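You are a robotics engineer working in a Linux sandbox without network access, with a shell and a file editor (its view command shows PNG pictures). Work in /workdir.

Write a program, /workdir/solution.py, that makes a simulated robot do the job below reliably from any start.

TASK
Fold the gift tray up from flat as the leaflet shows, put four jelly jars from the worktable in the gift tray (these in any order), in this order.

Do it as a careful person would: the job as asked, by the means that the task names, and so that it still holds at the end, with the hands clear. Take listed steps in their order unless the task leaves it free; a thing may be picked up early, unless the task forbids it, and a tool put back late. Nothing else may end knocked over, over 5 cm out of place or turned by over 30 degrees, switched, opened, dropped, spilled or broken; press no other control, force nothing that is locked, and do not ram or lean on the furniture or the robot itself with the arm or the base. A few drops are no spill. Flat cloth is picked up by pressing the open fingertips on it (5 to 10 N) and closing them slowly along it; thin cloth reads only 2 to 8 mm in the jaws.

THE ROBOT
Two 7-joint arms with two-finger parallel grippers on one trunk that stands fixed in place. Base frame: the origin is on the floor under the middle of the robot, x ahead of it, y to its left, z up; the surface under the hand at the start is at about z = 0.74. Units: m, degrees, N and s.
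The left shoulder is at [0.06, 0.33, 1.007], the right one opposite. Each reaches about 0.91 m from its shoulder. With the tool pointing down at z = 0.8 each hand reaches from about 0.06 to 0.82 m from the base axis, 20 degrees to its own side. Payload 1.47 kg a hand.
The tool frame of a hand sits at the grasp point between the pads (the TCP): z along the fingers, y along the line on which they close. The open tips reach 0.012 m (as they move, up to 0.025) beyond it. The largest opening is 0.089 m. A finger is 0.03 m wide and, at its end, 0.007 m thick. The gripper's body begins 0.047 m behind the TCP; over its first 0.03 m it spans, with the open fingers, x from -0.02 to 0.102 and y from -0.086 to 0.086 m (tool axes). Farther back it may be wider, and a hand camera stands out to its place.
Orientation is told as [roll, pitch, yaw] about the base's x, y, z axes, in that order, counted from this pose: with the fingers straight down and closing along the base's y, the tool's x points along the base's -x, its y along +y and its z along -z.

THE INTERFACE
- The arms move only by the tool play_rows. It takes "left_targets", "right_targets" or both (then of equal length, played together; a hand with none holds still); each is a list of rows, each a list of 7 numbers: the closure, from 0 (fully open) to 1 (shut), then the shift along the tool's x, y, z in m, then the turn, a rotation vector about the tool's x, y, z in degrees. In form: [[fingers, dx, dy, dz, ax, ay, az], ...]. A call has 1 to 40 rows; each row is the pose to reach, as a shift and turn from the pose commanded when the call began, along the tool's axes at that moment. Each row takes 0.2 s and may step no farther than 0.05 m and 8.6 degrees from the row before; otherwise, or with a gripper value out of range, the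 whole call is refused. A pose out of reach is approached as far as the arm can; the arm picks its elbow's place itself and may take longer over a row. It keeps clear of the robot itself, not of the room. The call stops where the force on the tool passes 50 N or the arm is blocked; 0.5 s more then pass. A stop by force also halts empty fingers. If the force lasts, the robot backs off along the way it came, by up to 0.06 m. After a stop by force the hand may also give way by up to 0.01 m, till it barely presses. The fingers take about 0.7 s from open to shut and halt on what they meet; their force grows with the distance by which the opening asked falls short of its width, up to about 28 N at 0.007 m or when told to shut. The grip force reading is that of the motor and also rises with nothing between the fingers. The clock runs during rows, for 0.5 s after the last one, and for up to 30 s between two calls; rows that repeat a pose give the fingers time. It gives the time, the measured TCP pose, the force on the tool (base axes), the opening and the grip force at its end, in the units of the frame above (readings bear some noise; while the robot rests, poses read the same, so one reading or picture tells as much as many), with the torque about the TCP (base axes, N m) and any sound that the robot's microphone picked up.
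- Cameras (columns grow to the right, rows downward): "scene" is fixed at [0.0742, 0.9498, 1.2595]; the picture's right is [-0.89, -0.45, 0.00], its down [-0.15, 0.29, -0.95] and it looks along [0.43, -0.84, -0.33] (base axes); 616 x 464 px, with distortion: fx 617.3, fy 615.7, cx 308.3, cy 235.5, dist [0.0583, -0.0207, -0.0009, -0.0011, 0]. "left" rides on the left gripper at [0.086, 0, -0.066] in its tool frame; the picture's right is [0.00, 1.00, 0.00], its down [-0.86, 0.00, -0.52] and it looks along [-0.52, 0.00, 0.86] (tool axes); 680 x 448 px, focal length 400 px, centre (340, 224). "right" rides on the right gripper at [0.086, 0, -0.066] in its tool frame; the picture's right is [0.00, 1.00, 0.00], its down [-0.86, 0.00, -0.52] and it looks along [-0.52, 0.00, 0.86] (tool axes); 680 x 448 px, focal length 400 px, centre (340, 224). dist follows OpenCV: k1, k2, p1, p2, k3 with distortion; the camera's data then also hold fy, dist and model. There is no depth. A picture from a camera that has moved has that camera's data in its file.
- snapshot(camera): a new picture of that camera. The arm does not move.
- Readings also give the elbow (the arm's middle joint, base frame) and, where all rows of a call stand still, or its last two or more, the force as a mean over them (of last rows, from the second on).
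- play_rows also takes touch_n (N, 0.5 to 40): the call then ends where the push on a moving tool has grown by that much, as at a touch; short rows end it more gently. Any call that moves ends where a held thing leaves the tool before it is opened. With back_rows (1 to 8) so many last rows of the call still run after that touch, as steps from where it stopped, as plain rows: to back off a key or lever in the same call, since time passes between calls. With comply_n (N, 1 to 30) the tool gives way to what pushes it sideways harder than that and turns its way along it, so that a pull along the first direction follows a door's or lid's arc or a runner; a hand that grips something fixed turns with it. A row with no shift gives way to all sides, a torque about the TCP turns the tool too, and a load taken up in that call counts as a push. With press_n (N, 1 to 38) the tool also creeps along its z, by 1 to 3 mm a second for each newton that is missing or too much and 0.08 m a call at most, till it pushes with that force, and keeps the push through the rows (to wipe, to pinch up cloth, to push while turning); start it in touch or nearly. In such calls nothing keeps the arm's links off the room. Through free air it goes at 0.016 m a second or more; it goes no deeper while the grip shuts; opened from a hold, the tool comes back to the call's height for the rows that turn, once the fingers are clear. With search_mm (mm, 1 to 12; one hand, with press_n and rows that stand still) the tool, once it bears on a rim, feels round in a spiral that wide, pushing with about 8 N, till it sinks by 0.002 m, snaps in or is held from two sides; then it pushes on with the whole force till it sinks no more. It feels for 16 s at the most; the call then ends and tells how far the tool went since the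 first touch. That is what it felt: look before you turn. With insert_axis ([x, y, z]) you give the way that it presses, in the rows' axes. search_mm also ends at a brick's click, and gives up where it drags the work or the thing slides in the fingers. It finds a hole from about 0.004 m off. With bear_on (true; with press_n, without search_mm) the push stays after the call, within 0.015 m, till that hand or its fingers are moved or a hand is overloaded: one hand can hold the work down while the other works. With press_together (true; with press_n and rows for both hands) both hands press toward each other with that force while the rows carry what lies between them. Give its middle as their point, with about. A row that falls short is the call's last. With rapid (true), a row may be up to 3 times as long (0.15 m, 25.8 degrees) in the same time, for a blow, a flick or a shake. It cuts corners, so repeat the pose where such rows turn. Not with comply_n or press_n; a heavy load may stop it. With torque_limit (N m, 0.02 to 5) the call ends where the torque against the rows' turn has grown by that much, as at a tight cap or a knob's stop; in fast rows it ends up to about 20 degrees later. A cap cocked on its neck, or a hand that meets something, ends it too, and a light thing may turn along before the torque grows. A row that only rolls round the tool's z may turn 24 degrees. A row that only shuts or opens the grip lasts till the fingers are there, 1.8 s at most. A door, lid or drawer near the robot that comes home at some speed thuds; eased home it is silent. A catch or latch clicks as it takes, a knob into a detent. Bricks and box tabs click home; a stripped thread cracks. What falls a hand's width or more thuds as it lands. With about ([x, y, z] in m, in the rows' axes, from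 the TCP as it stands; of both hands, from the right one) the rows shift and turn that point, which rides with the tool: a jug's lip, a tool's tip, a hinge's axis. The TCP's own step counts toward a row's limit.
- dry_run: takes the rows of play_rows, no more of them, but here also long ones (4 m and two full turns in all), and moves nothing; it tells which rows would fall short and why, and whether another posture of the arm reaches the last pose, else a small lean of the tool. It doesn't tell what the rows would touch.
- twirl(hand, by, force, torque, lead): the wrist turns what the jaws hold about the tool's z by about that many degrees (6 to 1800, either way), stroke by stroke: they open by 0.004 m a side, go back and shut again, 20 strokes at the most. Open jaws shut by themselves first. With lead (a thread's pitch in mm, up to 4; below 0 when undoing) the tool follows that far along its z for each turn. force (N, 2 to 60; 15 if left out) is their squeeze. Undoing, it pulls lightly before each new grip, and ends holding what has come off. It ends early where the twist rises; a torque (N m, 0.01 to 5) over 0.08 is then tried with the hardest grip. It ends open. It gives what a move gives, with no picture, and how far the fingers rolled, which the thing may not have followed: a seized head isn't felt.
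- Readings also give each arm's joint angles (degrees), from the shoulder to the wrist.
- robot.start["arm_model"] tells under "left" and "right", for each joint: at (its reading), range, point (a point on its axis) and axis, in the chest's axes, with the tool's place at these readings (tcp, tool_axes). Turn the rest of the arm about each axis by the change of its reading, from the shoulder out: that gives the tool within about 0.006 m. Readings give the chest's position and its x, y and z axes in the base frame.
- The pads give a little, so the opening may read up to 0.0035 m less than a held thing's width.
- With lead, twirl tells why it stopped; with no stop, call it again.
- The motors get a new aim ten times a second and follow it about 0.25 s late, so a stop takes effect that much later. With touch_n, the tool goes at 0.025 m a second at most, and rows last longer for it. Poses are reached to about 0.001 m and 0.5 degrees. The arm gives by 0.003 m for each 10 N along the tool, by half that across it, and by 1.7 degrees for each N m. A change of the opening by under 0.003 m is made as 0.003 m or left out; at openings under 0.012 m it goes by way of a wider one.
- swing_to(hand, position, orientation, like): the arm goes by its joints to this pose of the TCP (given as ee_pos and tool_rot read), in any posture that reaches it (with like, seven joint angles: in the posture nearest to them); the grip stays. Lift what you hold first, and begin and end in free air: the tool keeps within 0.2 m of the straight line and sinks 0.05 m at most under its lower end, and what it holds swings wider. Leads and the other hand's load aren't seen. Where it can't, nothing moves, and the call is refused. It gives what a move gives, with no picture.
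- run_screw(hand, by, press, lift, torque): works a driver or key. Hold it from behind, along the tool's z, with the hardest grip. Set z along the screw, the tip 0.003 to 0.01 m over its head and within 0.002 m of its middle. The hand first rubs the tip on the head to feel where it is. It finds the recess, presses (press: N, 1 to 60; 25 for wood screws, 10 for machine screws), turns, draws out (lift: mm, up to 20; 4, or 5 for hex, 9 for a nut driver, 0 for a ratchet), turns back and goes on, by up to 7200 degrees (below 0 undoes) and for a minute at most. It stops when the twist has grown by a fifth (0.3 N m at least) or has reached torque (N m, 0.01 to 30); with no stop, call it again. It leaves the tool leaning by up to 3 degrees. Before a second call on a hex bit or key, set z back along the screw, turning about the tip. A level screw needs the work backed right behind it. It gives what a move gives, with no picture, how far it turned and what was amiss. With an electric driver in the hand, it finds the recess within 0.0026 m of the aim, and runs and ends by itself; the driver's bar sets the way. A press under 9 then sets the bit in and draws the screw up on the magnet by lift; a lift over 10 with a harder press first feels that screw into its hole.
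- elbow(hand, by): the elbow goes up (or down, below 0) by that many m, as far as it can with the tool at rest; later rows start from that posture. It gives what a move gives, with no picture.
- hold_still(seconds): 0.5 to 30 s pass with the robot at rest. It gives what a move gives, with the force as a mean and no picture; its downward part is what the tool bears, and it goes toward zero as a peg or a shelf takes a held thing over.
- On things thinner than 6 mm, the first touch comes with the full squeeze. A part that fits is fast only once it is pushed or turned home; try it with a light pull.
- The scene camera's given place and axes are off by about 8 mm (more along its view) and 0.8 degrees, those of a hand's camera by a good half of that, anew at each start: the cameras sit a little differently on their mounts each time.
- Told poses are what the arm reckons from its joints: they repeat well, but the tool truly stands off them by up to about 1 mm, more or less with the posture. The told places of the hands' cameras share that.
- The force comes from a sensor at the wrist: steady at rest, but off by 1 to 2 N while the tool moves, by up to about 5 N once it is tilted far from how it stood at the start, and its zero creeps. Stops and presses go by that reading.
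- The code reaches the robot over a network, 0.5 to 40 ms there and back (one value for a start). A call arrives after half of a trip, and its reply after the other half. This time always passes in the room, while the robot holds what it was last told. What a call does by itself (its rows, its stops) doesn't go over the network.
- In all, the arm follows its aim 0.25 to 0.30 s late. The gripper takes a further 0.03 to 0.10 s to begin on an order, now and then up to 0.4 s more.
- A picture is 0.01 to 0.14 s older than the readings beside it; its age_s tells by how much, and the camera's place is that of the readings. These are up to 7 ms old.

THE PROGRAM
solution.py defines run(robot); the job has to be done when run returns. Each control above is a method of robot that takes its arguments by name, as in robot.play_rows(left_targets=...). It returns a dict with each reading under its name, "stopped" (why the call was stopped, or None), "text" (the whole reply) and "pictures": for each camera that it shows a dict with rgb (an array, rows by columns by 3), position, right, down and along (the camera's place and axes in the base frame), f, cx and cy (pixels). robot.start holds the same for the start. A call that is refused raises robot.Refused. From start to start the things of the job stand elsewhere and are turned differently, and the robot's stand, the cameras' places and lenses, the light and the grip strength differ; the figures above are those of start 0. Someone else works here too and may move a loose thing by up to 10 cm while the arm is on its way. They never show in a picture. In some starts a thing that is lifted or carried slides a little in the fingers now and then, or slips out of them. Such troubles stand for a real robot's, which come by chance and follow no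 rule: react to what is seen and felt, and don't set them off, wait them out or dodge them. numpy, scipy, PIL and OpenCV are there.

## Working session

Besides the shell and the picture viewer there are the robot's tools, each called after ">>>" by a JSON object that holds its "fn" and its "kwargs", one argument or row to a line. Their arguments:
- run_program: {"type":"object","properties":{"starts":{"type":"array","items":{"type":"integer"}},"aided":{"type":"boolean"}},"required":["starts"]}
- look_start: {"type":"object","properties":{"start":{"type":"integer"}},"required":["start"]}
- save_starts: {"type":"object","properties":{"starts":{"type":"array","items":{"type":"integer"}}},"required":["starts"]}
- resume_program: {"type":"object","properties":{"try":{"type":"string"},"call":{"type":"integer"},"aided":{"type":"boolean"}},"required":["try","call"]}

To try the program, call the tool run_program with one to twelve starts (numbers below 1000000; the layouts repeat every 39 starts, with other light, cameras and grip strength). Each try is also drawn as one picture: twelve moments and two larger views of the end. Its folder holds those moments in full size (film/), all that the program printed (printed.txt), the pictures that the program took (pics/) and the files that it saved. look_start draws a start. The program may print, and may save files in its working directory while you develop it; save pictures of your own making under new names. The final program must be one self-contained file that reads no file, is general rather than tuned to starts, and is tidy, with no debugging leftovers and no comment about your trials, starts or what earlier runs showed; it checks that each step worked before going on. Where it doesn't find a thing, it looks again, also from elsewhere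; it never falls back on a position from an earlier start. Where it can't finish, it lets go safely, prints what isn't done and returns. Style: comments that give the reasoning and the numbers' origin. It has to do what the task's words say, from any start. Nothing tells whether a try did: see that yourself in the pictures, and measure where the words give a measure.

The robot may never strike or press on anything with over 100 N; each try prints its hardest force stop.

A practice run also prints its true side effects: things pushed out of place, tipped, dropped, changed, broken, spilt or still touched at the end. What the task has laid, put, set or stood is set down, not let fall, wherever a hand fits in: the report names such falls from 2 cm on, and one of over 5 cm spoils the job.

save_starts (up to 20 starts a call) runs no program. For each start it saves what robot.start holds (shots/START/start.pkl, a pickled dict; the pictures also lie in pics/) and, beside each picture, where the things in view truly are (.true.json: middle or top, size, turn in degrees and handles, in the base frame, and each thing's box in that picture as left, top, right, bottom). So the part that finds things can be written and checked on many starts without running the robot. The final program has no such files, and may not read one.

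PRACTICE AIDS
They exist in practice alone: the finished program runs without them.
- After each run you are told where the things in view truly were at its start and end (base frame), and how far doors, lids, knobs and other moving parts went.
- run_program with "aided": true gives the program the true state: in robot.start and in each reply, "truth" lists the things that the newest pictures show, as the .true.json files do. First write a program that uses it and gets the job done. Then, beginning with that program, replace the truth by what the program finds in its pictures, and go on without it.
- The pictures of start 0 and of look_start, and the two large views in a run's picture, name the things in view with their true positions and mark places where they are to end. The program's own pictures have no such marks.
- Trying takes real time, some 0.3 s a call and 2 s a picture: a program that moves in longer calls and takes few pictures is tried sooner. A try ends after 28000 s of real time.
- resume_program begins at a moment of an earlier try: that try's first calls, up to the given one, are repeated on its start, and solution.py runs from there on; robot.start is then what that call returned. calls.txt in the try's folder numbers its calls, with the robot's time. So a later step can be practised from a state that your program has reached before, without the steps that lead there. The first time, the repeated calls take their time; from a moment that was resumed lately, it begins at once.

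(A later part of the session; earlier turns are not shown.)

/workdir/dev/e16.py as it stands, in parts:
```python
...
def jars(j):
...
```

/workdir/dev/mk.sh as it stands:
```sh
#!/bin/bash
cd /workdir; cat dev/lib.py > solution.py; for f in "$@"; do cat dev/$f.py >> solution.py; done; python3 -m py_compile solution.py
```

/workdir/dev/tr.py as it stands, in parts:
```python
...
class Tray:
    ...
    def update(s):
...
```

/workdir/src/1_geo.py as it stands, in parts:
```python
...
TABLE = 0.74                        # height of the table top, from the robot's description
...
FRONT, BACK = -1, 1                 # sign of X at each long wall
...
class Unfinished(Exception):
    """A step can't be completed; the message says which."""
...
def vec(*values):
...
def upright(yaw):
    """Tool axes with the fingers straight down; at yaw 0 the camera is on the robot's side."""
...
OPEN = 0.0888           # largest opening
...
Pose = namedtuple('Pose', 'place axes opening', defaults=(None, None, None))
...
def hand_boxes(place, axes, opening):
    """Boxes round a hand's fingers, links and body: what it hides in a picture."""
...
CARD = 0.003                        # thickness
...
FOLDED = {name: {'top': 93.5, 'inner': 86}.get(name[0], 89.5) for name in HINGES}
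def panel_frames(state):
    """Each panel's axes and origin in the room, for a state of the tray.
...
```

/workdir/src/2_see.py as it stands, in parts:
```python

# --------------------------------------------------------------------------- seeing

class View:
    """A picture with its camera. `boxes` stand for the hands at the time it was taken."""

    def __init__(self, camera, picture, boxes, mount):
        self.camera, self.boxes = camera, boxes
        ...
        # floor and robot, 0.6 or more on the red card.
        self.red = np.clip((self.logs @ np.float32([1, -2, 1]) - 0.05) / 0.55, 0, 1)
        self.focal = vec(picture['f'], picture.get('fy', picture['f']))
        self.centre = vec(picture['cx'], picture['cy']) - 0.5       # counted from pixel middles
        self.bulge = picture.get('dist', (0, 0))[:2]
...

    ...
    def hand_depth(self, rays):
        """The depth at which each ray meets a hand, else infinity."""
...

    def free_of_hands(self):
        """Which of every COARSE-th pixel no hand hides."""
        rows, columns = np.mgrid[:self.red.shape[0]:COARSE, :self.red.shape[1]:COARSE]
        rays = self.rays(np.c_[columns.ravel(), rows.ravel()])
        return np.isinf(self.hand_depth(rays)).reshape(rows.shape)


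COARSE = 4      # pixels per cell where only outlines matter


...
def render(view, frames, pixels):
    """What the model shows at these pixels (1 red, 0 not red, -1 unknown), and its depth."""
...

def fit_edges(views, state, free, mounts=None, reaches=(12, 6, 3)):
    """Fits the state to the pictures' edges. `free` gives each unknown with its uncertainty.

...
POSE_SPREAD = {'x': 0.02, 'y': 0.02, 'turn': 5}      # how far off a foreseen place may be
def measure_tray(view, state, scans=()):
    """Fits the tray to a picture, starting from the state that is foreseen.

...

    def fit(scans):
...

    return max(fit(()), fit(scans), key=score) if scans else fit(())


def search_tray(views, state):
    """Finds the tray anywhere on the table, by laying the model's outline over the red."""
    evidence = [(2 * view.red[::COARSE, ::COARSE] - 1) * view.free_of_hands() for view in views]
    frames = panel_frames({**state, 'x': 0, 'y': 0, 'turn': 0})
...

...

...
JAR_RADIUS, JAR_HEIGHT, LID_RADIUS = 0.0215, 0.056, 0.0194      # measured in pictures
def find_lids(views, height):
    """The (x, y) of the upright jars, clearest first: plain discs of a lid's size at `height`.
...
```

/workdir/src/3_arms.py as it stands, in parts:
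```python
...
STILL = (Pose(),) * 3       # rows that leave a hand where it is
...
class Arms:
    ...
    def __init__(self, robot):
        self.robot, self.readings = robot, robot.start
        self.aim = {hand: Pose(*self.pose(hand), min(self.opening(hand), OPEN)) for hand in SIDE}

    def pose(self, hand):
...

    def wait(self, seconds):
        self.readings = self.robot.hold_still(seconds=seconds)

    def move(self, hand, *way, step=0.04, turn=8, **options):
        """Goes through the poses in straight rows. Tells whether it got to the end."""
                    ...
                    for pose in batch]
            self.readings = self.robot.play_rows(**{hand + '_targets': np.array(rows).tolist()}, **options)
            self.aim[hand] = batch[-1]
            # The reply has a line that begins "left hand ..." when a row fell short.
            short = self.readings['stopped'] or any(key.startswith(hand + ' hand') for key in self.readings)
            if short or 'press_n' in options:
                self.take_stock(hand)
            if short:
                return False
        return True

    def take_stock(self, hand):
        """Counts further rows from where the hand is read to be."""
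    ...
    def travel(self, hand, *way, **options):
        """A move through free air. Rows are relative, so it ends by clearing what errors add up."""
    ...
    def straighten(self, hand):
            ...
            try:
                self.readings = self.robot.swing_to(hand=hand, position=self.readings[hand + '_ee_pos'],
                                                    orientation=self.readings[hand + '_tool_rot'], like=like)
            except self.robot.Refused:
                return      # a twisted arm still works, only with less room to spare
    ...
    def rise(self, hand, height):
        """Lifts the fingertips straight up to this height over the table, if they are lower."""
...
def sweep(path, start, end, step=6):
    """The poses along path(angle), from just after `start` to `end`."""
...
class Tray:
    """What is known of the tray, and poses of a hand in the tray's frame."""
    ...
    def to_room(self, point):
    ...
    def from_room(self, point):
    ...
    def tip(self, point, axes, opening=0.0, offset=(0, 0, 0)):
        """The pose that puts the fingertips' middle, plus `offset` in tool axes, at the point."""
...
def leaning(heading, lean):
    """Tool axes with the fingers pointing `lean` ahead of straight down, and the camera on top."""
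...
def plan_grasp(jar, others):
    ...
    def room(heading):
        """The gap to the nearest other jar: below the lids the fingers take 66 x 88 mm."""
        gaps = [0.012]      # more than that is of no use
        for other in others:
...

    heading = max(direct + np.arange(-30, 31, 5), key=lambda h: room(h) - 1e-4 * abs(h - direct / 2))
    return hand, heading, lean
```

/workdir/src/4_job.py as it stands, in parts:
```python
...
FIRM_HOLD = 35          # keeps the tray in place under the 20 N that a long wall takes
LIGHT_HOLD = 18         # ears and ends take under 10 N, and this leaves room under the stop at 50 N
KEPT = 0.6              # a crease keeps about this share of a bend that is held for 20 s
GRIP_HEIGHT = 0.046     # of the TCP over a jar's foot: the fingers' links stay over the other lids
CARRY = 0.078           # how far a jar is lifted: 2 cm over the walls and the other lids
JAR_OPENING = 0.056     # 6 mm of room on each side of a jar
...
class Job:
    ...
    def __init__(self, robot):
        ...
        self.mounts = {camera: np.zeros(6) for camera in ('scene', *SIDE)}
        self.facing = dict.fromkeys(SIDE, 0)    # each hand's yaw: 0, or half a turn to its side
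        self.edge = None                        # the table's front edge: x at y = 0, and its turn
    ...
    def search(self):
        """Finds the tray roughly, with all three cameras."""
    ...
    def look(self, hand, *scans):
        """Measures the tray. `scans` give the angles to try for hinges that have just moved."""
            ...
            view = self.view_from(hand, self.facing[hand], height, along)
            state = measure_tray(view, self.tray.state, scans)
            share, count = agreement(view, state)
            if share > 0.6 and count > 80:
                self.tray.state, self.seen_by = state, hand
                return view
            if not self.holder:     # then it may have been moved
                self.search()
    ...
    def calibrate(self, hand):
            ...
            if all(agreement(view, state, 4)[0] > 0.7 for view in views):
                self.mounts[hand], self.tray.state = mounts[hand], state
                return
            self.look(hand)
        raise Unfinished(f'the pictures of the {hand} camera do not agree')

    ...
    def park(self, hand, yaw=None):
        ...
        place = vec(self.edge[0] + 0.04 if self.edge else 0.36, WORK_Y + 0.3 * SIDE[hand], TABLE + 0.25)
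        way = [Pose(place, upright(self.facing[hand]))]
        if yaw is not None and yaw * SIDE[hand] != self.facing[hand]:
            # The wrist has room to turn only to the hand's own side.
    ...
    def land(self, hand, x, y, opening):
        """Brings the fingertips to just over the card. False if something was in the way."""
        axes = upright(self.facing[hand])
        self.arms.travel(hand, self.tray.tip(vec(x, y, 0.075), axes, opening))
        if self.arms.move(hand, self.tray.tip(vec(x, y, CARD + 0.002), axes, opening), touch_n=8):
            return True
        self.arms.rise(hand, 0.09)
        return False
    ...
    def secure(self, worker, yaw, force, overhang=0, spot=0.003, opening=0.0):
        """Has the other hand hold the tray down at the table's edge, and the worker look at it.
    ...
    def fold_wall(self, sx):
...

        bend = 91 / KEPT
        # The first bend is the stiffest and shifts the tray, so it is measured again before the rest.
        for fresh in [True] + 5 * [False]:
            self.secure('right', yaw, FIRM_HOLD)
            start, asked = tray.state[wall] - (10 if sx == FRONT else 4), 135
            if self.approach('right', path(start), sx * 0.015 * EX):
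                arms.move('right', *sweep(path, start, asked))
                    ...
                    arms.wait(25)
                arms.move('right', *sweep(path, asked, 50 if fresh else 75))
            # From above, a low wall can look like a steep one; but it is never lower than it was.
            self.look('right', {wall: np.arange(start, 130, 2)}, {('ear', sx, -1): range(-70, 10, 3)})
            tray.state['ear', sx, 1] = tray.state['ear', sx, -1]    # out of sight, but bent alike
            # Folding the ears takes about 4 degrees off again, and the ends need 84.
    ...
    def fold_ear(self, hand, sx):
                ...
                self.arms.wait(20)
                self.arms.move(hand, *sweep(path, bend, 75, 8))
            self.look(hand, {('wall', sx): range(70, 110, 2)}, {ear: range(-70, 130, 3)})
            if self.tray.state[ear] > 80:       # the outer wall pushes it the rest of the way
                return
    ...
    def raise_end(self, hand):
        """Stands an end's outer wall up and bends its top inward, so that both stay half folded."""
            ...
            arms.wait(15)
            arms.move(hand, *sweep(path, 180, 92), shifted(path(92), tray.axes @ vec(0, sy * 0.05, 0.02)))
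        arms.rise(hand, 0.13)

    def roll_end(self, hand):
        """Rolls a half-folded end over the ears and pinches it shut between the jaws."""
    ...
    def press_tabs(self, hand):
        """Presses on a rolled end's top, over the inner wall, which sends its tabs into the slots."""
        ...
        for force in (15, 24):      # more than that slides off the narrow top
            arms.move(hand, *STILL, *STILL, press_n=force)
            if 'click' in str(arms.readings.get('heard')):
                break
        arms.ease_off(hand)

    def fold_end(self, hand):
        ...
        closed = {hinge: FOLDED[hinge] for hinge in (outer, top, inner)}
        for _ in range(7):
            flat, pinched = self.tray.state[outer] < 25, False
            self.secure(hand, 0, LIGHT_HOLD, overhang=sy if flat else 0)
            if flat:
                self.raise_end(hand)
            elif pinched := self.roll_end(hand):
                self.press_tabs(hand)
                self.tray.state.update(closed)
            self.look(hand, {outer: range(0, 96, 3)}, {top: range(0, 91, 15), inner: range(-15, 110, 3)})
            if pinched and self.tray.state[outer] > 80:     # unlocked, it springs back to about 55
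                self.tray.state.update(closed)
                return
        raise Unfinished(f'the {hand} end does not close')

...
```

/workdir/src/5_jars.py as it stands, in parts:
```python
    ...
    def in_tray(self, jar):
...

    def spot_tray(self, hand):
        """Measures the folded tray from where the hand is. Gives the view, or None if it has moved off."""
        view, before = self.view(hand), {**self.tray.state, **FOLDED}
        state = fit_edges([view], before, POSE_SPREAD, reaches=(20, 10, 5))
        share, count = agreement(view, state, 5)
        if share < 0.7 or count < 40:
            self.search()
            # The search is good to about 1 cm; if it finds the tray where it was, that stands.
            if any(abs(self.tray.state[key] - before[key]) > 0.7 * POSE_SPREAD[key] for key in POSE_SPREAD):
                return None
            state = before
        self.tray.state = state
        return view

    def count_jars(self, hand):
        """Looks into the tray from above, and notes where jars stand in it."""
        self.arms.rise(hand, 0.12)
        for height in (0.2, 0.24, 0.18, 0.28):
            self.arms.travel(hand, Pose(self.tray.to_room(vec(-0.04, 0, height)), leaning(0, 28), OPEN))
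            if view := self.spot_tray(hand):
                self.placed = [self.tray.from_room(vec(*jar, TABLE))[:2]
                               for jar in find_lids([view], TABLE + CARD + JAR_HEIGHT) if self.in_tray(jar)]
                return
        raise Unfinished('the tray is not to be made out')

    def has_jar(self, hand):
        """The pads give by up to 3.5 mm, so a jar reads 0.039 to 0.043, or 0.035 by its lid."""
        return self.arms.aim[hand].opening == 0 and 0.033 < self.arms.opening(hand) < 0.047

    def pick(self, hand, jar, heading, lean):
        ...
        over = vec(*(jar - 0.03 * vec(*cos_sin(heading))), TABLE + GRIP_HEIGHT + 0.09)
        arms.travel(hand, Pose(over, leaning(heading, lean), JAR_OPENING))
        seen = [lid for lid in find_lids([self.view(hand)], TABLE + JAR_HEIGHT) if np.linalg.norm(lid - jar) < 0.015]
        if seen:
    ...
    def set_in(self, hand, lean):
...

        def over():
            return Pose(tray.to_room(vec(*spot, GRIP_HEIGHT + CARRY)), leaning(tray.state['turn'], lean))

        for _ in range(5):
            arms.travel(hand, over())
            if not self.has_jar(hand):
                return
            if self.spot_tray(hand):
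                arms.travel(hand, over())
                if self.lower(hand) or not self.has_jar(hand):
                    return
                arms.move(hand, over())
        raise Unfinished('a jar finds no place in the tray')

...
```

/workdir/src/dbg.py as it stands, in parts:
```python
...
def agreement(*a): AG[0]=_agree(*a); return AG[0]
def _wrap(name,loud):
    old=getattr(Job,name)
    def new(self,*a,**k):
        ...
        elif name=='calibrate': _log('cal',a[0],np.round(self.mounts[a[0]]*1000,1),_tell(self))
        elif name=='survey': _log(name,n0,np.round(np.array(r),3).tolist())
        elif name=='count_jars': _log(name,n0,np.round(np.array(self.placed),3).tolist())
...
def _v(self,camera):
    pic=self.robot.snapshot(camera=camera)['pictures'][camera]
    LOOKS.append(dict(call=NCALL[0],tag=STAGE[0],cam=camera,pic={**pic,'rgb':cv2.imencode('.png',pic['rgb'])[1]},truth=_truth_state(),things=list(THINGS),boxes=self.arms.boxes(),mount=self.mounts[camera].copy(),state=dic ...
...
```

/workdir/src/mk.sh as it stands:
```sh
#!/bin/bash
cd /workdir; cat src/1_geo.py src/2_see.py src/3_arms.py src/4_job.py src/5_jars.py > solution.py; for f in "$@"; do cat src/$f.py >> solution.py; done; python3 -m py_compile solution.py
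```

```bash
cd /workdir; cp -r src dev/src_036
python3 - <<'E'
import re
def sub(f,a,b):
    s=open(f).read(); assert s.count(a)==1,(f,a,s.count(a)); open(f,'w').write(s.replace(a,b))
f='src/2_see.py'
sub(f,'''    def free_of_hands(self):
        """Which of every COARSE-th pixel no hand hides."""
        rows, columns = np.mgrid[:self.red.shape[0]:COARSE, :self.red.shape[1]:COARSE]
        rays = self.rays(np.c_[columns.ravel(), rows.ravel()])
        return np.isinf(self.hand_depth(rays)).reshape(rows.shape)


COARSE = 4      # pixels per cell where only outlines matter
''','''    def coarse_pixels(self):
        rows, columns = np.mgrid[:self.red.shape[0]:COARSE, :self.red.shape[1]:COARSE]
        return np.c_[columns.ravel(), rows.ravel()]

    def free_of_hands(self):
        """Which of the coarse pixels no hand hides."""
        return np.isinf(self.hand_depth(self.rays(self.coarse_pixels()))).reshape(self.coarse_red.shape)
''')
sub(f,'''# --------------------------------------------------------------------------- seeing

''','''# --------------------------------------------------------------------------- seeing

COARSE = 4      # pixels per cell where only outlines matter


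''')
sub(f,'''/ 0.55, 0, 1)
''','''/ 0.55, 0, 1)
        self.coarse_red = self.red[::COARSE, ::COARSE]
''')
sub(f,'(2 * view.red[::COARSE, ::COARSE] - 1)','(2 * view.coarse_red - 1)')
sub(f,'''def fit_edges(''','''def mismatch(view, state):
    """The area in which the picture and the model differ, as a share of what is red in either."""
    shown = render(view, panel_frames(state), view.coarse_pixels())[0]
    red, shown = view.coarse_red.ravel()[shown >= 0] > 0.5, shown[shown >= 0] == 1
    return np.sum(red != shown) / max(np.sum(red | shown), 1)


def fit_edges(''')
sub(f,'''    return max(fit(()), fit(scans), key=score) if scans else fit(())
''','''    return min(fit(()), fit(scans), key=lambda found: mismatch(view, found)) if scans else fit(())
''')

f='src/3_arms.py'
sub(f,'''        self.robot, self.readings = robot, robot.start
''','''        self.robot, self.readings = robot, robot.start
        self.clicks = 0     # heard so far
''')
sub(f,'''    def wait(self, seconds):
        self.readings = self.robot.hold_still(seconds=seconds)
''','''    def call(self, control, **arguments):
        """Calls one of the robot's controls, and keeps its readings and what was heard."""
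        reply = getattr(self.robot, control)(**arguments)
        self.clicks += str(reply.get('heard')).count('click')
        if control != 'snapshot':
            self.readings = reply
        return reply

    def wait(self, seconds):
        self.call('hold_still', seconds=seconds)
''')
sub(f,'''            self.readings = self.robot.play_rows(**{hand + '_targets': np.array(rows).tolist()}, **options)
            self.aim[hand] = batch[-1]
            # The reply has a line that begins "left hand ..." when a row fell short.
            short = self.readings['stopped'] or any(key.startswith(hand + ' hand') for key in self.readings)
            if short or 'press_n' in options:
                self.take_stock(hand)
            if short:
                return False
        return True
''','''            reply = self.call('play_rows', **{hand + '_targets': np.array(rows).tolist()}, **options)
            self.aim[hand] = batch[-1]
            # The reply has a line that begins "left hand ..." when a row fell short.
            short = reply['stopped'] or any(key.startswith(hand + ' hand') for key in reply)
            if short or 'press_n' in options:
                self.take_stock(hand)
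            if 'left the tool' in str(reply['stopped']):
                # Card that springs off the fingers stops the arm like a lost load; the way is still free.
                nearest = np.argmin([np.linalg.norm(pose.place - self.aim[hand].place) for pose in batch])
                return self.move(hand, *poses[first + nearest:], step=step, turn=turn, **options)
            if short:
                return False
        return True
''')
sub(f,'''                self.readings = self.robot.swing_to(hand=hand, position=self.readings[hand + '_ee_pos'],
                                                    orientation=self.readings[hand + '_tool_rot'], like=like)
''','''                self.call('swing_to', hand=hand, position=self.readings[hand + '_ee_pos'],
                          orientation=self.readings[hand + '_tool_rot'], like=like)
''')
sub(f,'''        gaps = [0.012]      # more than that is of no use''','''        gaps = [0.008]      # more than that is of no use''')
sub(f,'''    heading = max(direct + np.arange(-30, 31, 5), key=lambda h: room(h) - 1e-4 * abs(h - direct / 2))
    return hand, heading, lean
''','''    # Heading nearly straight ahead keeps the wrist away from what stands beside the jars.
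    swerve = max(range(-35, 36, 5), key=lambda swerve: room(direct / 3 + swerve) - 1e-4 * abs(swerve))
    return hand, direct / 3 + swerve, lean
''')

f='src/4_job.py'
sub(f,'''        self.facing = dict''','''        self.calibrated = set()                 # the hands whose cameras' mounts are known well
        self.facing = dict''')
sub(f,'''self.robot.snapshot(camera=camera)['pictures'][camera]''','''self.arms.call('snapshot', camera=camera)['pictures'][camera]''')
sub(f,'''            state = measure_tray(view, self.tray.state, scans)
            share, count = agreement(view, state)
            if share > 0.6 and count > 80:
                self.tray.state, self.seen_by = state, hand
                return view
''','''            state, mounts = self.tray.state, {}
            if hand not in self.calibrated:     # one picture gives at least the camera's height and tilt
                mounts[hand] = self.mounts[hand]
                state = fit_edges([view], state, POSE_SPREAD, mounts, reaches=(20, 12, 6))
            state = measure_tray(view, state, scans)
            share, count = agreement(view, state, 3)
            if share > 0.6 and count > 80:
                self.tray.state, self.seen_by = state, hand
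                self.mounts.update(mounts)
                return
''')
sub(f,'''                self.mounts[hand], self.tray.state = mounts[hand], state
                return
''','''                self.mounts[hand], self.tray.state = mounts[hand], state
                self.calibrated.add(hand)
                return
''')
sub(f,'''        way = [Pose(place, upright(self.facing[hand]))]
''','''        # Straight back first, since a slanting way would brush what stands beside the jars.
        way = [Pose(vec(place[0], self.arms.aim[hand].place[1], place[2]), upright(self.facing[hand])), Pose(place)]
''')
sub(f,'''        """Brings the fingertips to just over the card. False if something was in the way."""
        axes = upright(self.facing[hand])
        self.arms.travel(hand, self.tray.tip(vec(x, y, 0.075), axes, opening))
        if self.arms.move(hand, self.tray.tip(vec(x, y, CARD + 0.002), axes, opening), touch_n=8):
            return True
''','''        """Brings the fingertips to just over the card. False if it has moved or something is in the way."""
        axes = upright(self.facing[hand])
        self.arms.travel(hand, self.tray.tip(vec(x, y, 0.075), axes, opening))
        # From this close, a tray that is 3 cm out of place differs from the model by about a fifth.
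        if (mismatch(self.view(hand), self.tray.state) < 0.17
                and self.arms.move(hand, self.tray.tip(vec(x, y, CARD + 0.002), axes, opening), touch_n=8)):
            return True
''')
sub(f,'''        bend = 91 / KEPT
        # The first bend is the stiffest and shifts the tray, so it is measured again before the rest.
        for fresh in [True] + 5 * [False]:
            self.secure('right', yaw, FIRM_HOLD)
            start, asked = tray.state[wall] - (10 if sx == FRONT else 4), 135
            if self.approach''','''        # From above, a low wall can look just like a steep one, so each sweep begins as low as it
        # can: under the overhanging front wall, or with the fingertip just clear of the table.
        start, bend = -10 if sx == FRONT else 18, 91 / KEPT
        # The first bend is the stiffest and shifts the tray, so it is measured again before the rest.
        for fresh in [True] + 5 * [False]:
            self.secure('right', yaw, FIRM_HOLD)
            asked = 135
            if self.approach''')
sub(f,'''50 if fresh else 75))
            # From above, a low wall can look like a steep one; but it is never lower than it was.
            self.look('right', {wall: np.arange(start, 130, 2)}, {('ear', sx, -1): range(-70, 10, 3)})
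''','''50 if fresh else 75))
                tray.state[wall] = 60 if fresh else 95
            self.look('right', {wall: range(start, 130, 2)}, {('ear', sx, -1): range(-70, 10, 3)})
''')
sub(f,'''                self.arms.move(hand, *sweep(path, bend, 75, 8))
''','''                self.arms.move(hand, *sweep(path, bend, 75, 8))
                self.tray.state[ear] = KEPT * bend
''')
sub(f,'''vec(0, sy * 0.05, 0.02)))
''','''vec(0, sy * 0.05, 0.02)))
            tray.state.update({('outer', sy): KEPT * 88, ('top', sy): KEPT * 80, ('inner', sy): 2})
''')
sub(f,'''            arms.move(hand, *STILL, *STILL, press_n=force)
            if 'click' in str(arms.readings.get('heard')):
                break
''','''            arms.move(hand, *STILL, *STILL, press_n=force)
''')
sub(f,'''        for _ in range(7):
            flat, pinched = self.tray.state[outer] < 25, False
            self.secure(hand, 0, LIGHT_HOLD, overhang=sy if flat else 0)
            if flat:
                self.raise_end(hand)
            elif pinched := self.roll_end(hand):
                self.press_tabs(hand)
                self.tray.state.update(closed)
            self.look(hand, {outer: range(0, 96, 3)}, {top: range(0, 91, 15), inner: range(-15, 110, 3)})
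            if pinched and self.tray.state[outer] > 80:     # unlocked, it springs back to about 55
                self.tray.state.update(closed)
                return
''','''        clicks, presses = self.arms.clicks, 0
        for _ in range(8):
            flat, pinched = self.tray.state[outer] < 25, False
            self.secure(hand, 0, LIGHT_HOLD, overhang=sy if flat else 0)
            if flat:
                self.raise_end(hand)
            else:
                pinched = self.roll_end(hand)
                self.tray.state.update(closed)
            if pinched:
                self.press_tabs(hand)
                presses += 1
            self.look(hand, {outer: range(0, 96, 3)}, {top: range(0, 91, 15), inner: range(-15, 110, 3)})
            # Unlocked, it springs back to about 55. Each tab clicks; if that wasn't heard, it is done over.
            if pinched and self.tray.state[outer] > 80 and (self.arms.clicks >= clicks + 2 or presses > 2):
                self.tray.state.update(closed)
                return
''')

f='src/5_jars.py'
s=open(f).read()
a=s.index('    def spot_tray'); b=s.index('    def has_jar')
s=s[:a]+'''    def spot_tray(self, hand):
        """Measures the folded tray from where the hand is. Gives the view, or None if it isn't there."""
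        view = self.view(hand)
        state = fit_edges([view], {**self.tray.state, **FOLDED}, POSE_SPREAD, reaches=(20, 10, 5))
        share, count = agreement(view, state, 5)
        if share < 0.7 or count < 40:
            return None
        self.tray.state = state
        return view

    def look_into_tray(self, hand):
        """A view from straight over the folded tray, which is searched for if it has been moved."""
        self.arms.rise(hand, 0.1)
        for height in (0.2, 0.24, 0.18, 0.28):
            self.arms.travel(hand, Pose(self.tray.to_room(vec(-0.04, 0, height)), leaning(0, 28)))
            if view := self.spot_tray(hand):
                return view
            self.search()
        raise Unfinished('the tray is not to be made out')

    def count_jars(self, hand):
        """Notes where jars stand in the tray."""
        self.arms.rise(hand, 0.12)
        self.arms.move(hand, Pose(opening=OPEN))
        lids = find_lids([self.look_into_tray(hand)], TABLE + CARD + JAR_HEIGHT)
        self.placed = [self.tray.from_room(vec(*jar, TABLE))[:2] for jar in lids if self.in_tray(jar)]

'''+s[b:]
open(f,'w').write(s)
sub(f,'''        arms.travel(hand, Pose(over, leaning(heading, lean), JAR_OPENING))
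''','''        # The hand goes straight ahead to it, as leaflets stand close beside the jars.
        entry = vec(self.edge[0] + 0.1, jar[1], TABLE + 0.2)
        arms.travel(hand, Pose(entry, leaning(0, 28), JAR_OPENING), Pose(over, leaning(heading, lean)))
''')
sub(f,'''        def over():
            return Pose(tray.to_room(vec(*spot, GRIP_HEIGHT + CARRY)), leaning(tray.state['turn'], lean))

        for _ in range(5):
            arms.travel(hand, over())
            if not self.has_jar(hand):
                return
            if self.spot_tray(hand):
                arms.travel(hand, over())
                if self.lower(hand) or not self.has_jar(hand):
                    return
                arms.move(hand, over())
''','''        def over(x):
            return Pose(tray.to_room(vec(x, spot[1], GRIP_HEIGHT + CARRY)), leaning(tray.state['turn'], lean))

        for _ in range(4):
            # The more the hand leans, the farther back it has to be to see the tray past the jar.
            arms.travel(hand, over(-0.02 - 0.002 * (lean - 28)))
            if not self.has_jar(hand):
                return
            if not self.spot_tray(hand):
                self.look_into_tray(hand)
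            arms.travel(hand, over(spot[0]))
            if not self.has_jar(hand) or self.lower(hand) or not self.has_jar(hand):
                return
            arms.move(hand, over(spot[0]))
''')
f='src/dbg.py'
sub(f,"pic=self.robot.snapshot(camera=camera)['pictures'][camera]","pic=self.arms.call('snapshot',camera=camera)['pictures'][camera]")
sub(f,"def _wrap(","""_mis=mismatch
def mismatch(v,s):
    m=_mis(v,s)
    if STAGE[0]=='land': _log('   . land %d m%.3f'%(NCALL[0],m))
    return m
def _wrap(""")
E
src/mk.sh dbg; cat src/resume.py; grep -n "view = self.look\|= self.look(" src/*.py
```

```text
# usage: resume.py RUN LOOKCALL 'python code using job'  -> builds solution.py that starts from that look's job state
import pickle,sys,glob,subprocess,numpy as np
L=pickle.load(open(glob.glob(f'/workdir/runs/{sys.argv[1]}*/looks.pkl')[0],'rb'))
l=[l for l in L if l['call']>=int(sys.argv[2])][0]; j=l['job']
lit=lambda v: 'np.array(%r)'%(np.asarray(v).tolist(),)
st={k:float(v) for k,v in (l['truth'] or l['state']).items()}
st={**{k:float(v) for k,v in l['state'].items()},**st}
body='\n'.join('        '+x for x in sys.argv[3].split('\n'))
code=f'''
def _run(robot):
    job=Job(robot); NCALL[0]={l['call']-1}
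    job.tray.state={st!r}; job.edge={tuple(map(float,l['edge']))!r}; job.facing={j['facing']!r}; job.holder={j['holder']!r}
    job.mounts={{{', '.join('%r:%s'%(k,lit(v)) for k,v in j['mounts'].items())}}}
    job.arms.aim={{{', '.join('%r:Pose(%s,%s,%r)'%(k,lit(v[0]),lit(v[1]),float(v[2])) for k,v in j['aim'].items())}}}
    try:
{body}
    except (Unfinished, robot.Refused) as trouble: print('Not finished:',trouble)
    job.withdraw()
'''
open('/workdir/src/res.py','w').write(code); subprocess.run(['/workdir/src/mk.sh','dbg','res']); print('resume at call',l['call']-1,l['tag'],l['cam'],j['holder'],j['facing'])
```

```bash
cd /workdir; cat > dev/w6.py <<'E'
exec(open('src/vt.py').read()); exec(open('src/3_arms.py').read())
def synth(pose):
    p,R,o=pose
    pic=dict(rgb=np.zeros((448,680,3),'u1'),f=400,cx=340,cy=224,right=R@vec(0,1,0),down=R@vec(-.857,0,-.515),along=R@vec(-.515,0,.857),position=p+R@vec(.086,0,-.066))
    return View('left',pic,hand_boxes(p,R,o),np.zeros(6))
T=Tray(); T.state.update(x=.5)
for name,st in (('flat',{}),('walls',{('wall',1):90,('wall',-1):90}),('folded',FOLDED)):
  for x,y,o in ((.015,0,OPEN),(.003,.062,0.),(.092,.062,OPEN)):
   for h in (0.075,0.11):
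    T.state.update(st); v=synth(T.tip(vec(x,y,h),upright(180),o)); out=''
    for d in (.01,.03,.06):
        r=[]
        for dx,dy in ((1,0),(-1,0),(0,1),(0,-1)):
            s={**T.state,'x':.5+d*dx,'y':d*dy}
            v.coarse_red=(render(v,panel_frames(s),v.coarse_pixels())[0]==1).astype(float); r.append(mismatch(v,T.state))
        out+=' | '+' '.join('%.2f'%m for m in r)
    print(name,x,y,h,out)
E
python3 dev/w6.py
```

```text
flat 0.015 0 0.075  | 0.02 0.02 0.02 0.02 | 0.07 0.12 0.03 0.03 | 0.12 0.36 0.05 0.05
flat 0.015 0 0.11  | 0.03 0.02 0.02 0.02 | 0.08 0.12 0.04 0.04 | 0.16 0.37 0.10 0.10
flat 0.003 0.062 0.075  | 0.04 0.04 0.03 0.04 | 0.11 0.09 0.06 0.10 | 0.19 0.33 0.09 0.21
flat 0.003 0.062 0.11  | 0.04 0.05 0.05 0.05 | 0.12 0.12 0.10 0.11 | 0.21 0.35 0.14 0.21
flat 0.092 0.062 0.075  | 0.11 0.12 0.05 0.05 | 0.29 0.32 0.10 0.11 | 0.48 0.54 0.14 0.19
flat 0.092 0.062 0.11  | 0.11 0.11 0.04 0.04 | 0.28 0.30 0.10 0.10 | 0.46 0.49 0.17 0.18
walls 0.015 0 0.075  | 0.22 0.18 0.03 0.03 | 0.32 0.31 0.04 0.04 | 0.42 0.47 0.06 0.06
walls 0.015 0 0.11  | 0.18 0.19 0.03 0.03 | 0.32 0.33 0.06 0.06 | 0.42 0.55 0.11 0.11
walls 0.003 0.062 0.075  | 0.13 0.17 0.04 0.04 | 0.28 0.32 0.06 0.11 | 0.39 0.51 0.09 0.22
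walls 0.003 0.062 0.11  | 0.13 0.15 0.05 0.05 | 0.29 0.35 0.10 0.12 | 0.42 0.56 0.14 0.22
walls 0.092 0.062 0.075  | 0.18 0.19 0.04 0.04 | 0.38 0.40 0.08 0.10 | 0.50 0.61 0.11 0.15
walls 0.092 0.062 0.11  | 0.15 0.15 0.04 0.04 | 0.36 0.33 0.10 0.09 | 0.53 0.51 0.15 0.16
folded 0.015 0 0.075  | 0.20 0.18 0.03 0.03 | 0.31 0.29 0.12 0.12 | 0.40 0.53 0.23 0.23
folded 0.015 0 0.11  | 0.17 0.20 0.08 0.08 | 0.33 0.35 0.19 0.19 | 0.44 0.59 0.33 0.33
folded 0.003 0.062 0.075  | 0.13 0.16 0.07 0.07 | 0.27 0.29 0.17 0.20 | 0.39 0.50 0.32 0.32
folded 0.003 0.062 0.11  | 0.12 0.13 0.06 0.06 | 0.26 0.33 0.17 0.16 | 0.40 0.53 0.37 0.29
folded 0.092 0.062 0.075  | 0.18 0.18 0.06 0.07 | 0.34 0.39 0.11 0.22 | 0.49 0.60 0.28 0.41
folded 0.092 0.062 0.11  | 0.15 0.16 0.08 0.08 | 0.36 0.33 0.22 0.20 | 0.52 0.51 0.35 0.37
```

```bash
cd /workdir; python3 - <<'E'
def sub(f,a,b):
    s=open(f).read(); assert s.count(a)==1,(f,a,s.count(a)); open(f,'w').write(s.replace(a,b))
sub('src/4_job.py','''        # From this close, a tray that is 3 cm out of place differs from the model by about a fifth.
        if (mismatch(self.view(hand), self.tray.state) < 0.17
''','''        # From this close, 20 pixels are 8 mm.
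        if (agreement(self.view(hand), self.tray.state, 20)[0] > 0.5
''')
sub('src/dbg.py','''_mis=mismatch
def mismatch(v,s):
    m=_mis(v,s)
    if STAGE[0]=='land': _log('   . land %d m%.3f'%(NCALL[0],m))
    return m
''','')
sub('src/dbg.py',"        elif name=='survey'","        elif name=='land': _log('   . land %d %.2f/%d'%(NCALL[0],*AG[0]),r)\n        elif name=='survey'")
E
src/mk.sh dbg
```

```text
(no output)
```

>>> {"fn": "run_program", "kwargs": {
  "starts": [19,2,5,36,4,1,33,6,9,17,26,31],
  "aided": true
}}

```text
start 19: the program ran to its end; ended at 916 s after 368 calls; force stops 0; side effects: none; picture: runs/037_start19/film.png
truly, at the start (base frame, m): gift tray middle [0.519, -0.031, 0.741], turned 118.0 degrees; jelly jar middle [0.715, 0.002, 0.768], turned -73.0 degrees; gift tray inside top [0.516, -0.032, 0.743], turned 118.0 degrees; jelly jar middle [0.758, 0.109, 0.768], turned -102.0 degrees; jelly jar middle [0.759, -0.075, 0.768], turned -89.0 degrees; jelly jar middle [0.743, -0.151, 0.768], turned -136.0 degrees; gift tray right inner wall middle [0.429, 0.141, 0.741], turned to 0.0 degrees (shut 90.0, open 0.0); gift tray right wall top middle [0.442, 0.115, 0.741], turned to 0.0 degrees (shut 90.0, open 0.0); gift tray right outer wall middle [0.456, 0.089, 0.741], turned to 0.0 degrees (shut 90.0, open 0.0); gift tray right front ear middle [0.538, 0.131, 0.741], turned to 0.0 degrees (shut 90.0, open 0.0); gift tray right back ear middle [0.375, 0.046, 0.741], turned to 0.0 degrees (shut 90.0, open 0.0); gift tray front wall middle [0.602, 0.013, 0.741], turned to 0.0 degrees (shut 90.0, open 0.0); gift tray left back ear middle [0.501, -0.192, 0.741], turned to 0.0 degrees (shut 90.0, open 0.0);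 gift tray back wall middle [0.437, -0.074, 0.741], turned to 0.0 degrees (shut 90.0, open 0.0); gift tray left outer wall middle [0.582, -0.15, 0.741], turned to 0.0 degrees (shut 90.0, open 0.0); gift tray left wall top middle [0.596, -0.176, 0.741], turned to 0.0 degrees (shut 90.0, open 0.0)
truly, at the end (base frame, m): gift tray middle [0.475, 0.01, 0.741], turned 90.0 degrees; jelly jar middle [0.507, 0.052, 0.771], turned -65.0 degrees; gift tray inside top [0.471, 0.01, 0.743], turned 90.0 degrees; jelly jar middle [0.506, -0.033, 0.771], turned -141.0 degrees; jelly jar middle [0.455, 0.052, 0.771], turned -97.0 degrees; jelly jar middle [0.455, -0.031, 0.771], turned -96.0 degrees; gift tray right wall top middle [0.476, 0.115, 0.794], turned to 92.6 degrees (shut 90.0, open 0.0); gift tray left wall top middle [0.474, -0.095, 0.794], turned to 93.1 degrees (shut 90.0, open 0.0); gift tray right outer wall middle [0.476, 0.119, 0.768], turned to 89.5 degrees (shut 90.0, open 0.0); gift tray left outer wall middle [0.474, -0.099, 0.768], turned to 89.5 degrees (shut 90.0, open 0.0); gift tray right inner wall middle [0.476, 0.111, 0.768], turned to 86.6 degrees (shut 90.0, open 0.0); gift tray left inner wall middle [0.474, -0.091, 0.768], turned to 86.2 degrees (shut 90.0, open 0.0); gift tray right front ear middle [0.513, 0.115, 0.767], turned to 89.6 degrees (shut 90.0, open 0.0); gift tray left front ear middle [0.511, -0.095, 0.767], turned to 89.6 degrees (shut 90.0, open 0.0); gift tray back wall middle [0.408, 0.01, 0.768], turned to 89.4 degrees (shut 90.0, open 0.0); gift tray front wall middle [0.542, 0.01, 0.768], turned to 89.4 degrees (shut 90.0, open 0.0)
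truly, parts that move: gift tray right inner wall turns from 90 (shut) to 0 (open) degrees: 0 at the start, 0 to 109.2 on the way, 86.6 at the end; gift tray right wall top turns from 90 (shut) to 0 (open) degrees: 0 at the start, 0 to 98.5 on the way, 92.6 at the end; gift tray right outer wall turns from 90 (shut) to 0 (open) degrees: 0 at the start, 0 to 90.5 on the way, 89.5 at the end; gift tray right front ear turns from 90 (shut) to 0 (open) degrees: 0 at the start, -67.8 to 148.8 on the way, 89.6 at the end; gift tray right back ear turns from 90 (shut) to 0 (open) degrees: 0 at the start, -59.7 to 150.3 on the way, 89.6 at the end; gift tray front wall turns from 90 (shut) to 0 (open) degrees: 0 at the start, 0 to 157.5 on the way, 89.4 at the end; gift tray left back ear turns from 90 (shut) to 0 (open) degrees: 0 at the start, -59.7 to 147.5 on the way, 89.6 at the end; gift tray back wall turns from 90 (shut) to 0 (open) degrees: 0 at the start, 0 to 155 on the way, 89.4 at the end
END 368 calls; odd: []

start 2: the program ran to its end; ended at 915 s after 377 calls; force stops 0; side effects: none; picture: runs/037_start2/film.png
truly, at the start (base frame, m): gift tray middle [0.546, 0.044, 0.741], turned -106.0 degrees; jelly jar middle [0.735, -0.006, 0.768], turned -96.0 degrees; gift tray inside top [0.55, 0.043, 0.743], turned -106.0 degrees; jelly jar middle [0.778, -0.095, 0.768], turned -99.0 degrees; jelly jar middle [0.744, 0.087, 0.768], turned -101.0 degrees; jelly jar middle [0.725, -0.204, 0.768], turned -113.0 degrees; gift tray right inner wall middle [0.494, -0.142, 0.741], turned to 0.0 degrees (shut 90.0, open 0.0); gift tray left front ear middle [0.495, 0.199, 0.741], turned to 0.0 degrees (shut 90.0, open 0.0); gift tray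 right wall top middle [0.502, -0.114, 0.741], turned to 0.0 degrees (shut 90.0, open 0.0); gift tray right front ear middle [0.422, -0.06, 0.741], turned to 0.0 degrees (shut 90.0, open 0.0); gift tray right outer wall middle [0.51, -0.085, 0.741], turned to 0.0 degrees (shut 90.0, open 0.0); gift tray front wall middle [0.457, 0.07, 0.741], turned to 0.0 degrees (shut 90.0, open 0.0); gift tray left outer wall middle [0.583, 0.174, 0.741], turned to 0.0 degrees (shut 90.0, open 0.0); gift tray left wall top middle [0.591, 0.203, 0.741], turned to 0.0 degrees (shut 90.0, open 0.0); gift tray right back ear middle [0.598, -0.11, 0.741], turned to 0.0 degrees (shut 90.0, open 0.0); gift tray left inner wall middle [0.599, 0.231, 0.741], turned to 0.0 degrees (shut 90.0, open 0.0)
truly, at the end (base frame, m): gift tray middle [0.474, 0.01, 0.741], turned -90.0 degrees; jelly jar middle [0.507, 0.054, 0.771], turned -116.0 degrees; gift tray inside top [0.478, 0.01, 0.743], turned -90.0 degrees; jelly jar middle [0.505, -0.033, 0.771], turned -87.0 degrees; jelly jar middle [0.454, 0.052, 0.771], turned -94.0 degrees; jelly jar middle [0.455, -0.031, 0.771], turned -105.0 degrees; gift tray left wall top middle [0.473, 0.115, 0.794], turned to 92.5 degrees (shut 90.0, open 0.0); gift tray right wall top middle [0.475, -0.095, 0.794], turned to 92.7 degrees (shut 90.0, open 0.0); gift tray left outer wall middle [0.473, 0.118, 0.768], turned to 89.5 degrees (shut 90.0, open 0.0); gift tray right outer wall middle [0.475, -0.099, 0.768], turned to 89.5 degrees (shut 90.0, open 0.0); gift tray left inner wall middle [0.473, 0.111, 0.768], turned to 86.7 degrees (shut 90.0, open 0.0); gift tray right inner wall middle [0.475, -0.092, 0.768], turned to 86.6 degrees (shut 90.0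, open 0.0); gift tray left back ear middle [0.51, 0.115, 0.767], turned to 89.6 degrees (shut 90.0, open 0.0); gift tray right back ear middle [0.512, -0.095, 0.767], turned to 89.6 degrees (shut 90.0, open 0.0); gift tray front wall middle [0.407, 0.009, 0.768], turned to 89.4 degrees (shut 90.0, open 0.0); gift tray back wall middle [0.541, 0.01, 0.768], turned to 89.4 degrees (shut 90.0, open 0.0)
truly, parts that move: gift tray right inner wall turns from 90 (shut) to 0 (open) degrees: 0 at the start, 0 to 107.1 on the way, 86.6 at the end; gift tray left front ear turns from 90 (shut) to 0 (open) degrees: 0 at the start, -67.3 to 149.7 on the way, 89.6 at the end; gift tray right wall top turns from 90 (shut) to 0 (open) degrees: 0 at the start, 0 to 99.2 on the way, 92.7 at the end; gift tray right front ear turns from 90 (shut) to 0 (open) degrees: 0 at the start, -67.3 to 148 on the way, 89.6 at the end; gift tray right outer wall turns from 90 (shut) to 0 (open) degrees: 0 at the start, 0 to 90.5 on the way, 89.5 at the end; gift tray front wall turns from 90 (shut) to 0 (open) degrees: 0 at the start, 0 to 157.3 on the way, 89.4 at the end; gift tray left outer wall turns from 90 (shut) to 0 (open) degrees: 0 at the start, 0 to 90.5 on the way, 89.5 at the end; gift tray left wall top turns from 90 (shut) to 0 (open) degrees: 0 at the start, 0 to 98.4 on the way, 92.5 at the end
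END 377 calls; odd: []

start 5: the program ran to its end; ended at 1000 s after 402 calls; force stops 0; side effects: none; picture: runs/037_start5/film.png
truly, at the start (base frame, m): gift tray middle [0.578, 0.073, 0.741], turned -66.0 degrees; jelly jar middle [0.783, 0.042, 0.768], turned -102.0 degrees; gift tray inside top [0.581, 0.075, 0.743], turned -66.0 degrees; jelly jar middle [0.786, -0.122, 0.768], turned -92.0 degrees; jelly jar middle [0.803, 0.124, 0.768], turned -88.0 degrees; jelly jar middle [0.773, -0.038, 0.768], turned -89.0 degrees; gift tray left back ear middle [0.607, 0.233, 0.741], turned to 0.0 degrees (shut 90.0, open 0.0); gift tray left inner wall middle [0.499, 0.251, 0.741], turned to 0.0 degrees (shut 90.0, open 0.0); gift tray left wall top middle [0.511, 0.224, 0.741], turned to 0.0 degrees (shut 90.0, open 0.0); gift tray right front ear middle [0.548, -0.087, 0.741], turned to 0.0 degrees (shut 90.0, open 0.0); gift tray left outer wall middle [0.523, 0.197, 0.741], turned to 0.0 degrees (shut 90.0, open 0.0); gift tray front wall middle [0.492, 0.036, 0.741], turned to 0.0 degrees (shut 90.0, open 0.0); gift tray left front ear middle [0.439, 0.159, 0.741], turned to 0.0 degrees (shut 90.0, open 0.0); gift tray back wall middle [0.663, 0.111, 0.741], turned to 0.0 degrees (shut 90.0, open 0.0); gift tray right outer wall middle [0.632, -0.05, 0.741], turned to 0.0 degrees (shut 90.0, open 0.0); gift tray right wall top middle [0.644, -0.078, 0.741], turned to 0.0 degrees (shut 90.0, open 0.0)
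truly, at the end (base frame, m): gift tray middle [0.525, 0.009, 0.741], turned -90.0 degrees; jelly jar middle [0.557, 0.051, 0.771], turned -97.0 degrees; gift tray inside top [0.529, 0.009, 0.743], turned -90.0 degrees; jelly jar middle [0.557, -0.033, 0.771], turned -95.0 degrees; jelly jar middle [0.506, 0.052, 0.771], turned -97.0 degrees; jelly jar middle [0.505, -0.034, 0.771], turned -81.0 degrees; gift tray right wall top middle [0.525, -0.096, 0.794], turned to 94.0 degrees (shut 90.0, open 0.0); gift tray left wall top middle [0.524, 0.115, 0.794], turned to 94.0 degrees (shut 90.0, open 0.0); gift tray right front ear middle [0.488, -0.096, 0.767], turned to 89.6 degrees (shut 90.0, open 0.0); gift tray right outer wall middle [0.525, -0.099, 0.768], turned to 89.5 degrees (shut 90.0, open 0.0); gift tray left outer wall middle [0.524, 0.118, 0.768], turned to 89.5 degrees (shut 90.0, open 0.0); gift tray right inner wall middle [0.525, -0.092, 0.768], turned to 85.2 degrees (shut 90.0, open 0.0); gift tray left inner wall middle [0.525, 0.111, 0.768], turned to 85.2 degrees (shut 90.0, open 0.0); gift tray right back ear middle [0.562, -0.096, 0.767], turned to 89.6 degrees (shut 90.0, open 0.0); gift tray left back ear middle [0.562, 0.114, 0.767], turned to 89.6 degrees (shut 90.0, open 0.0); gift tray front wall middle [0.458, 0.009, 0.768], turned to 89.5 degrees (shut 90.0, open 0.0)
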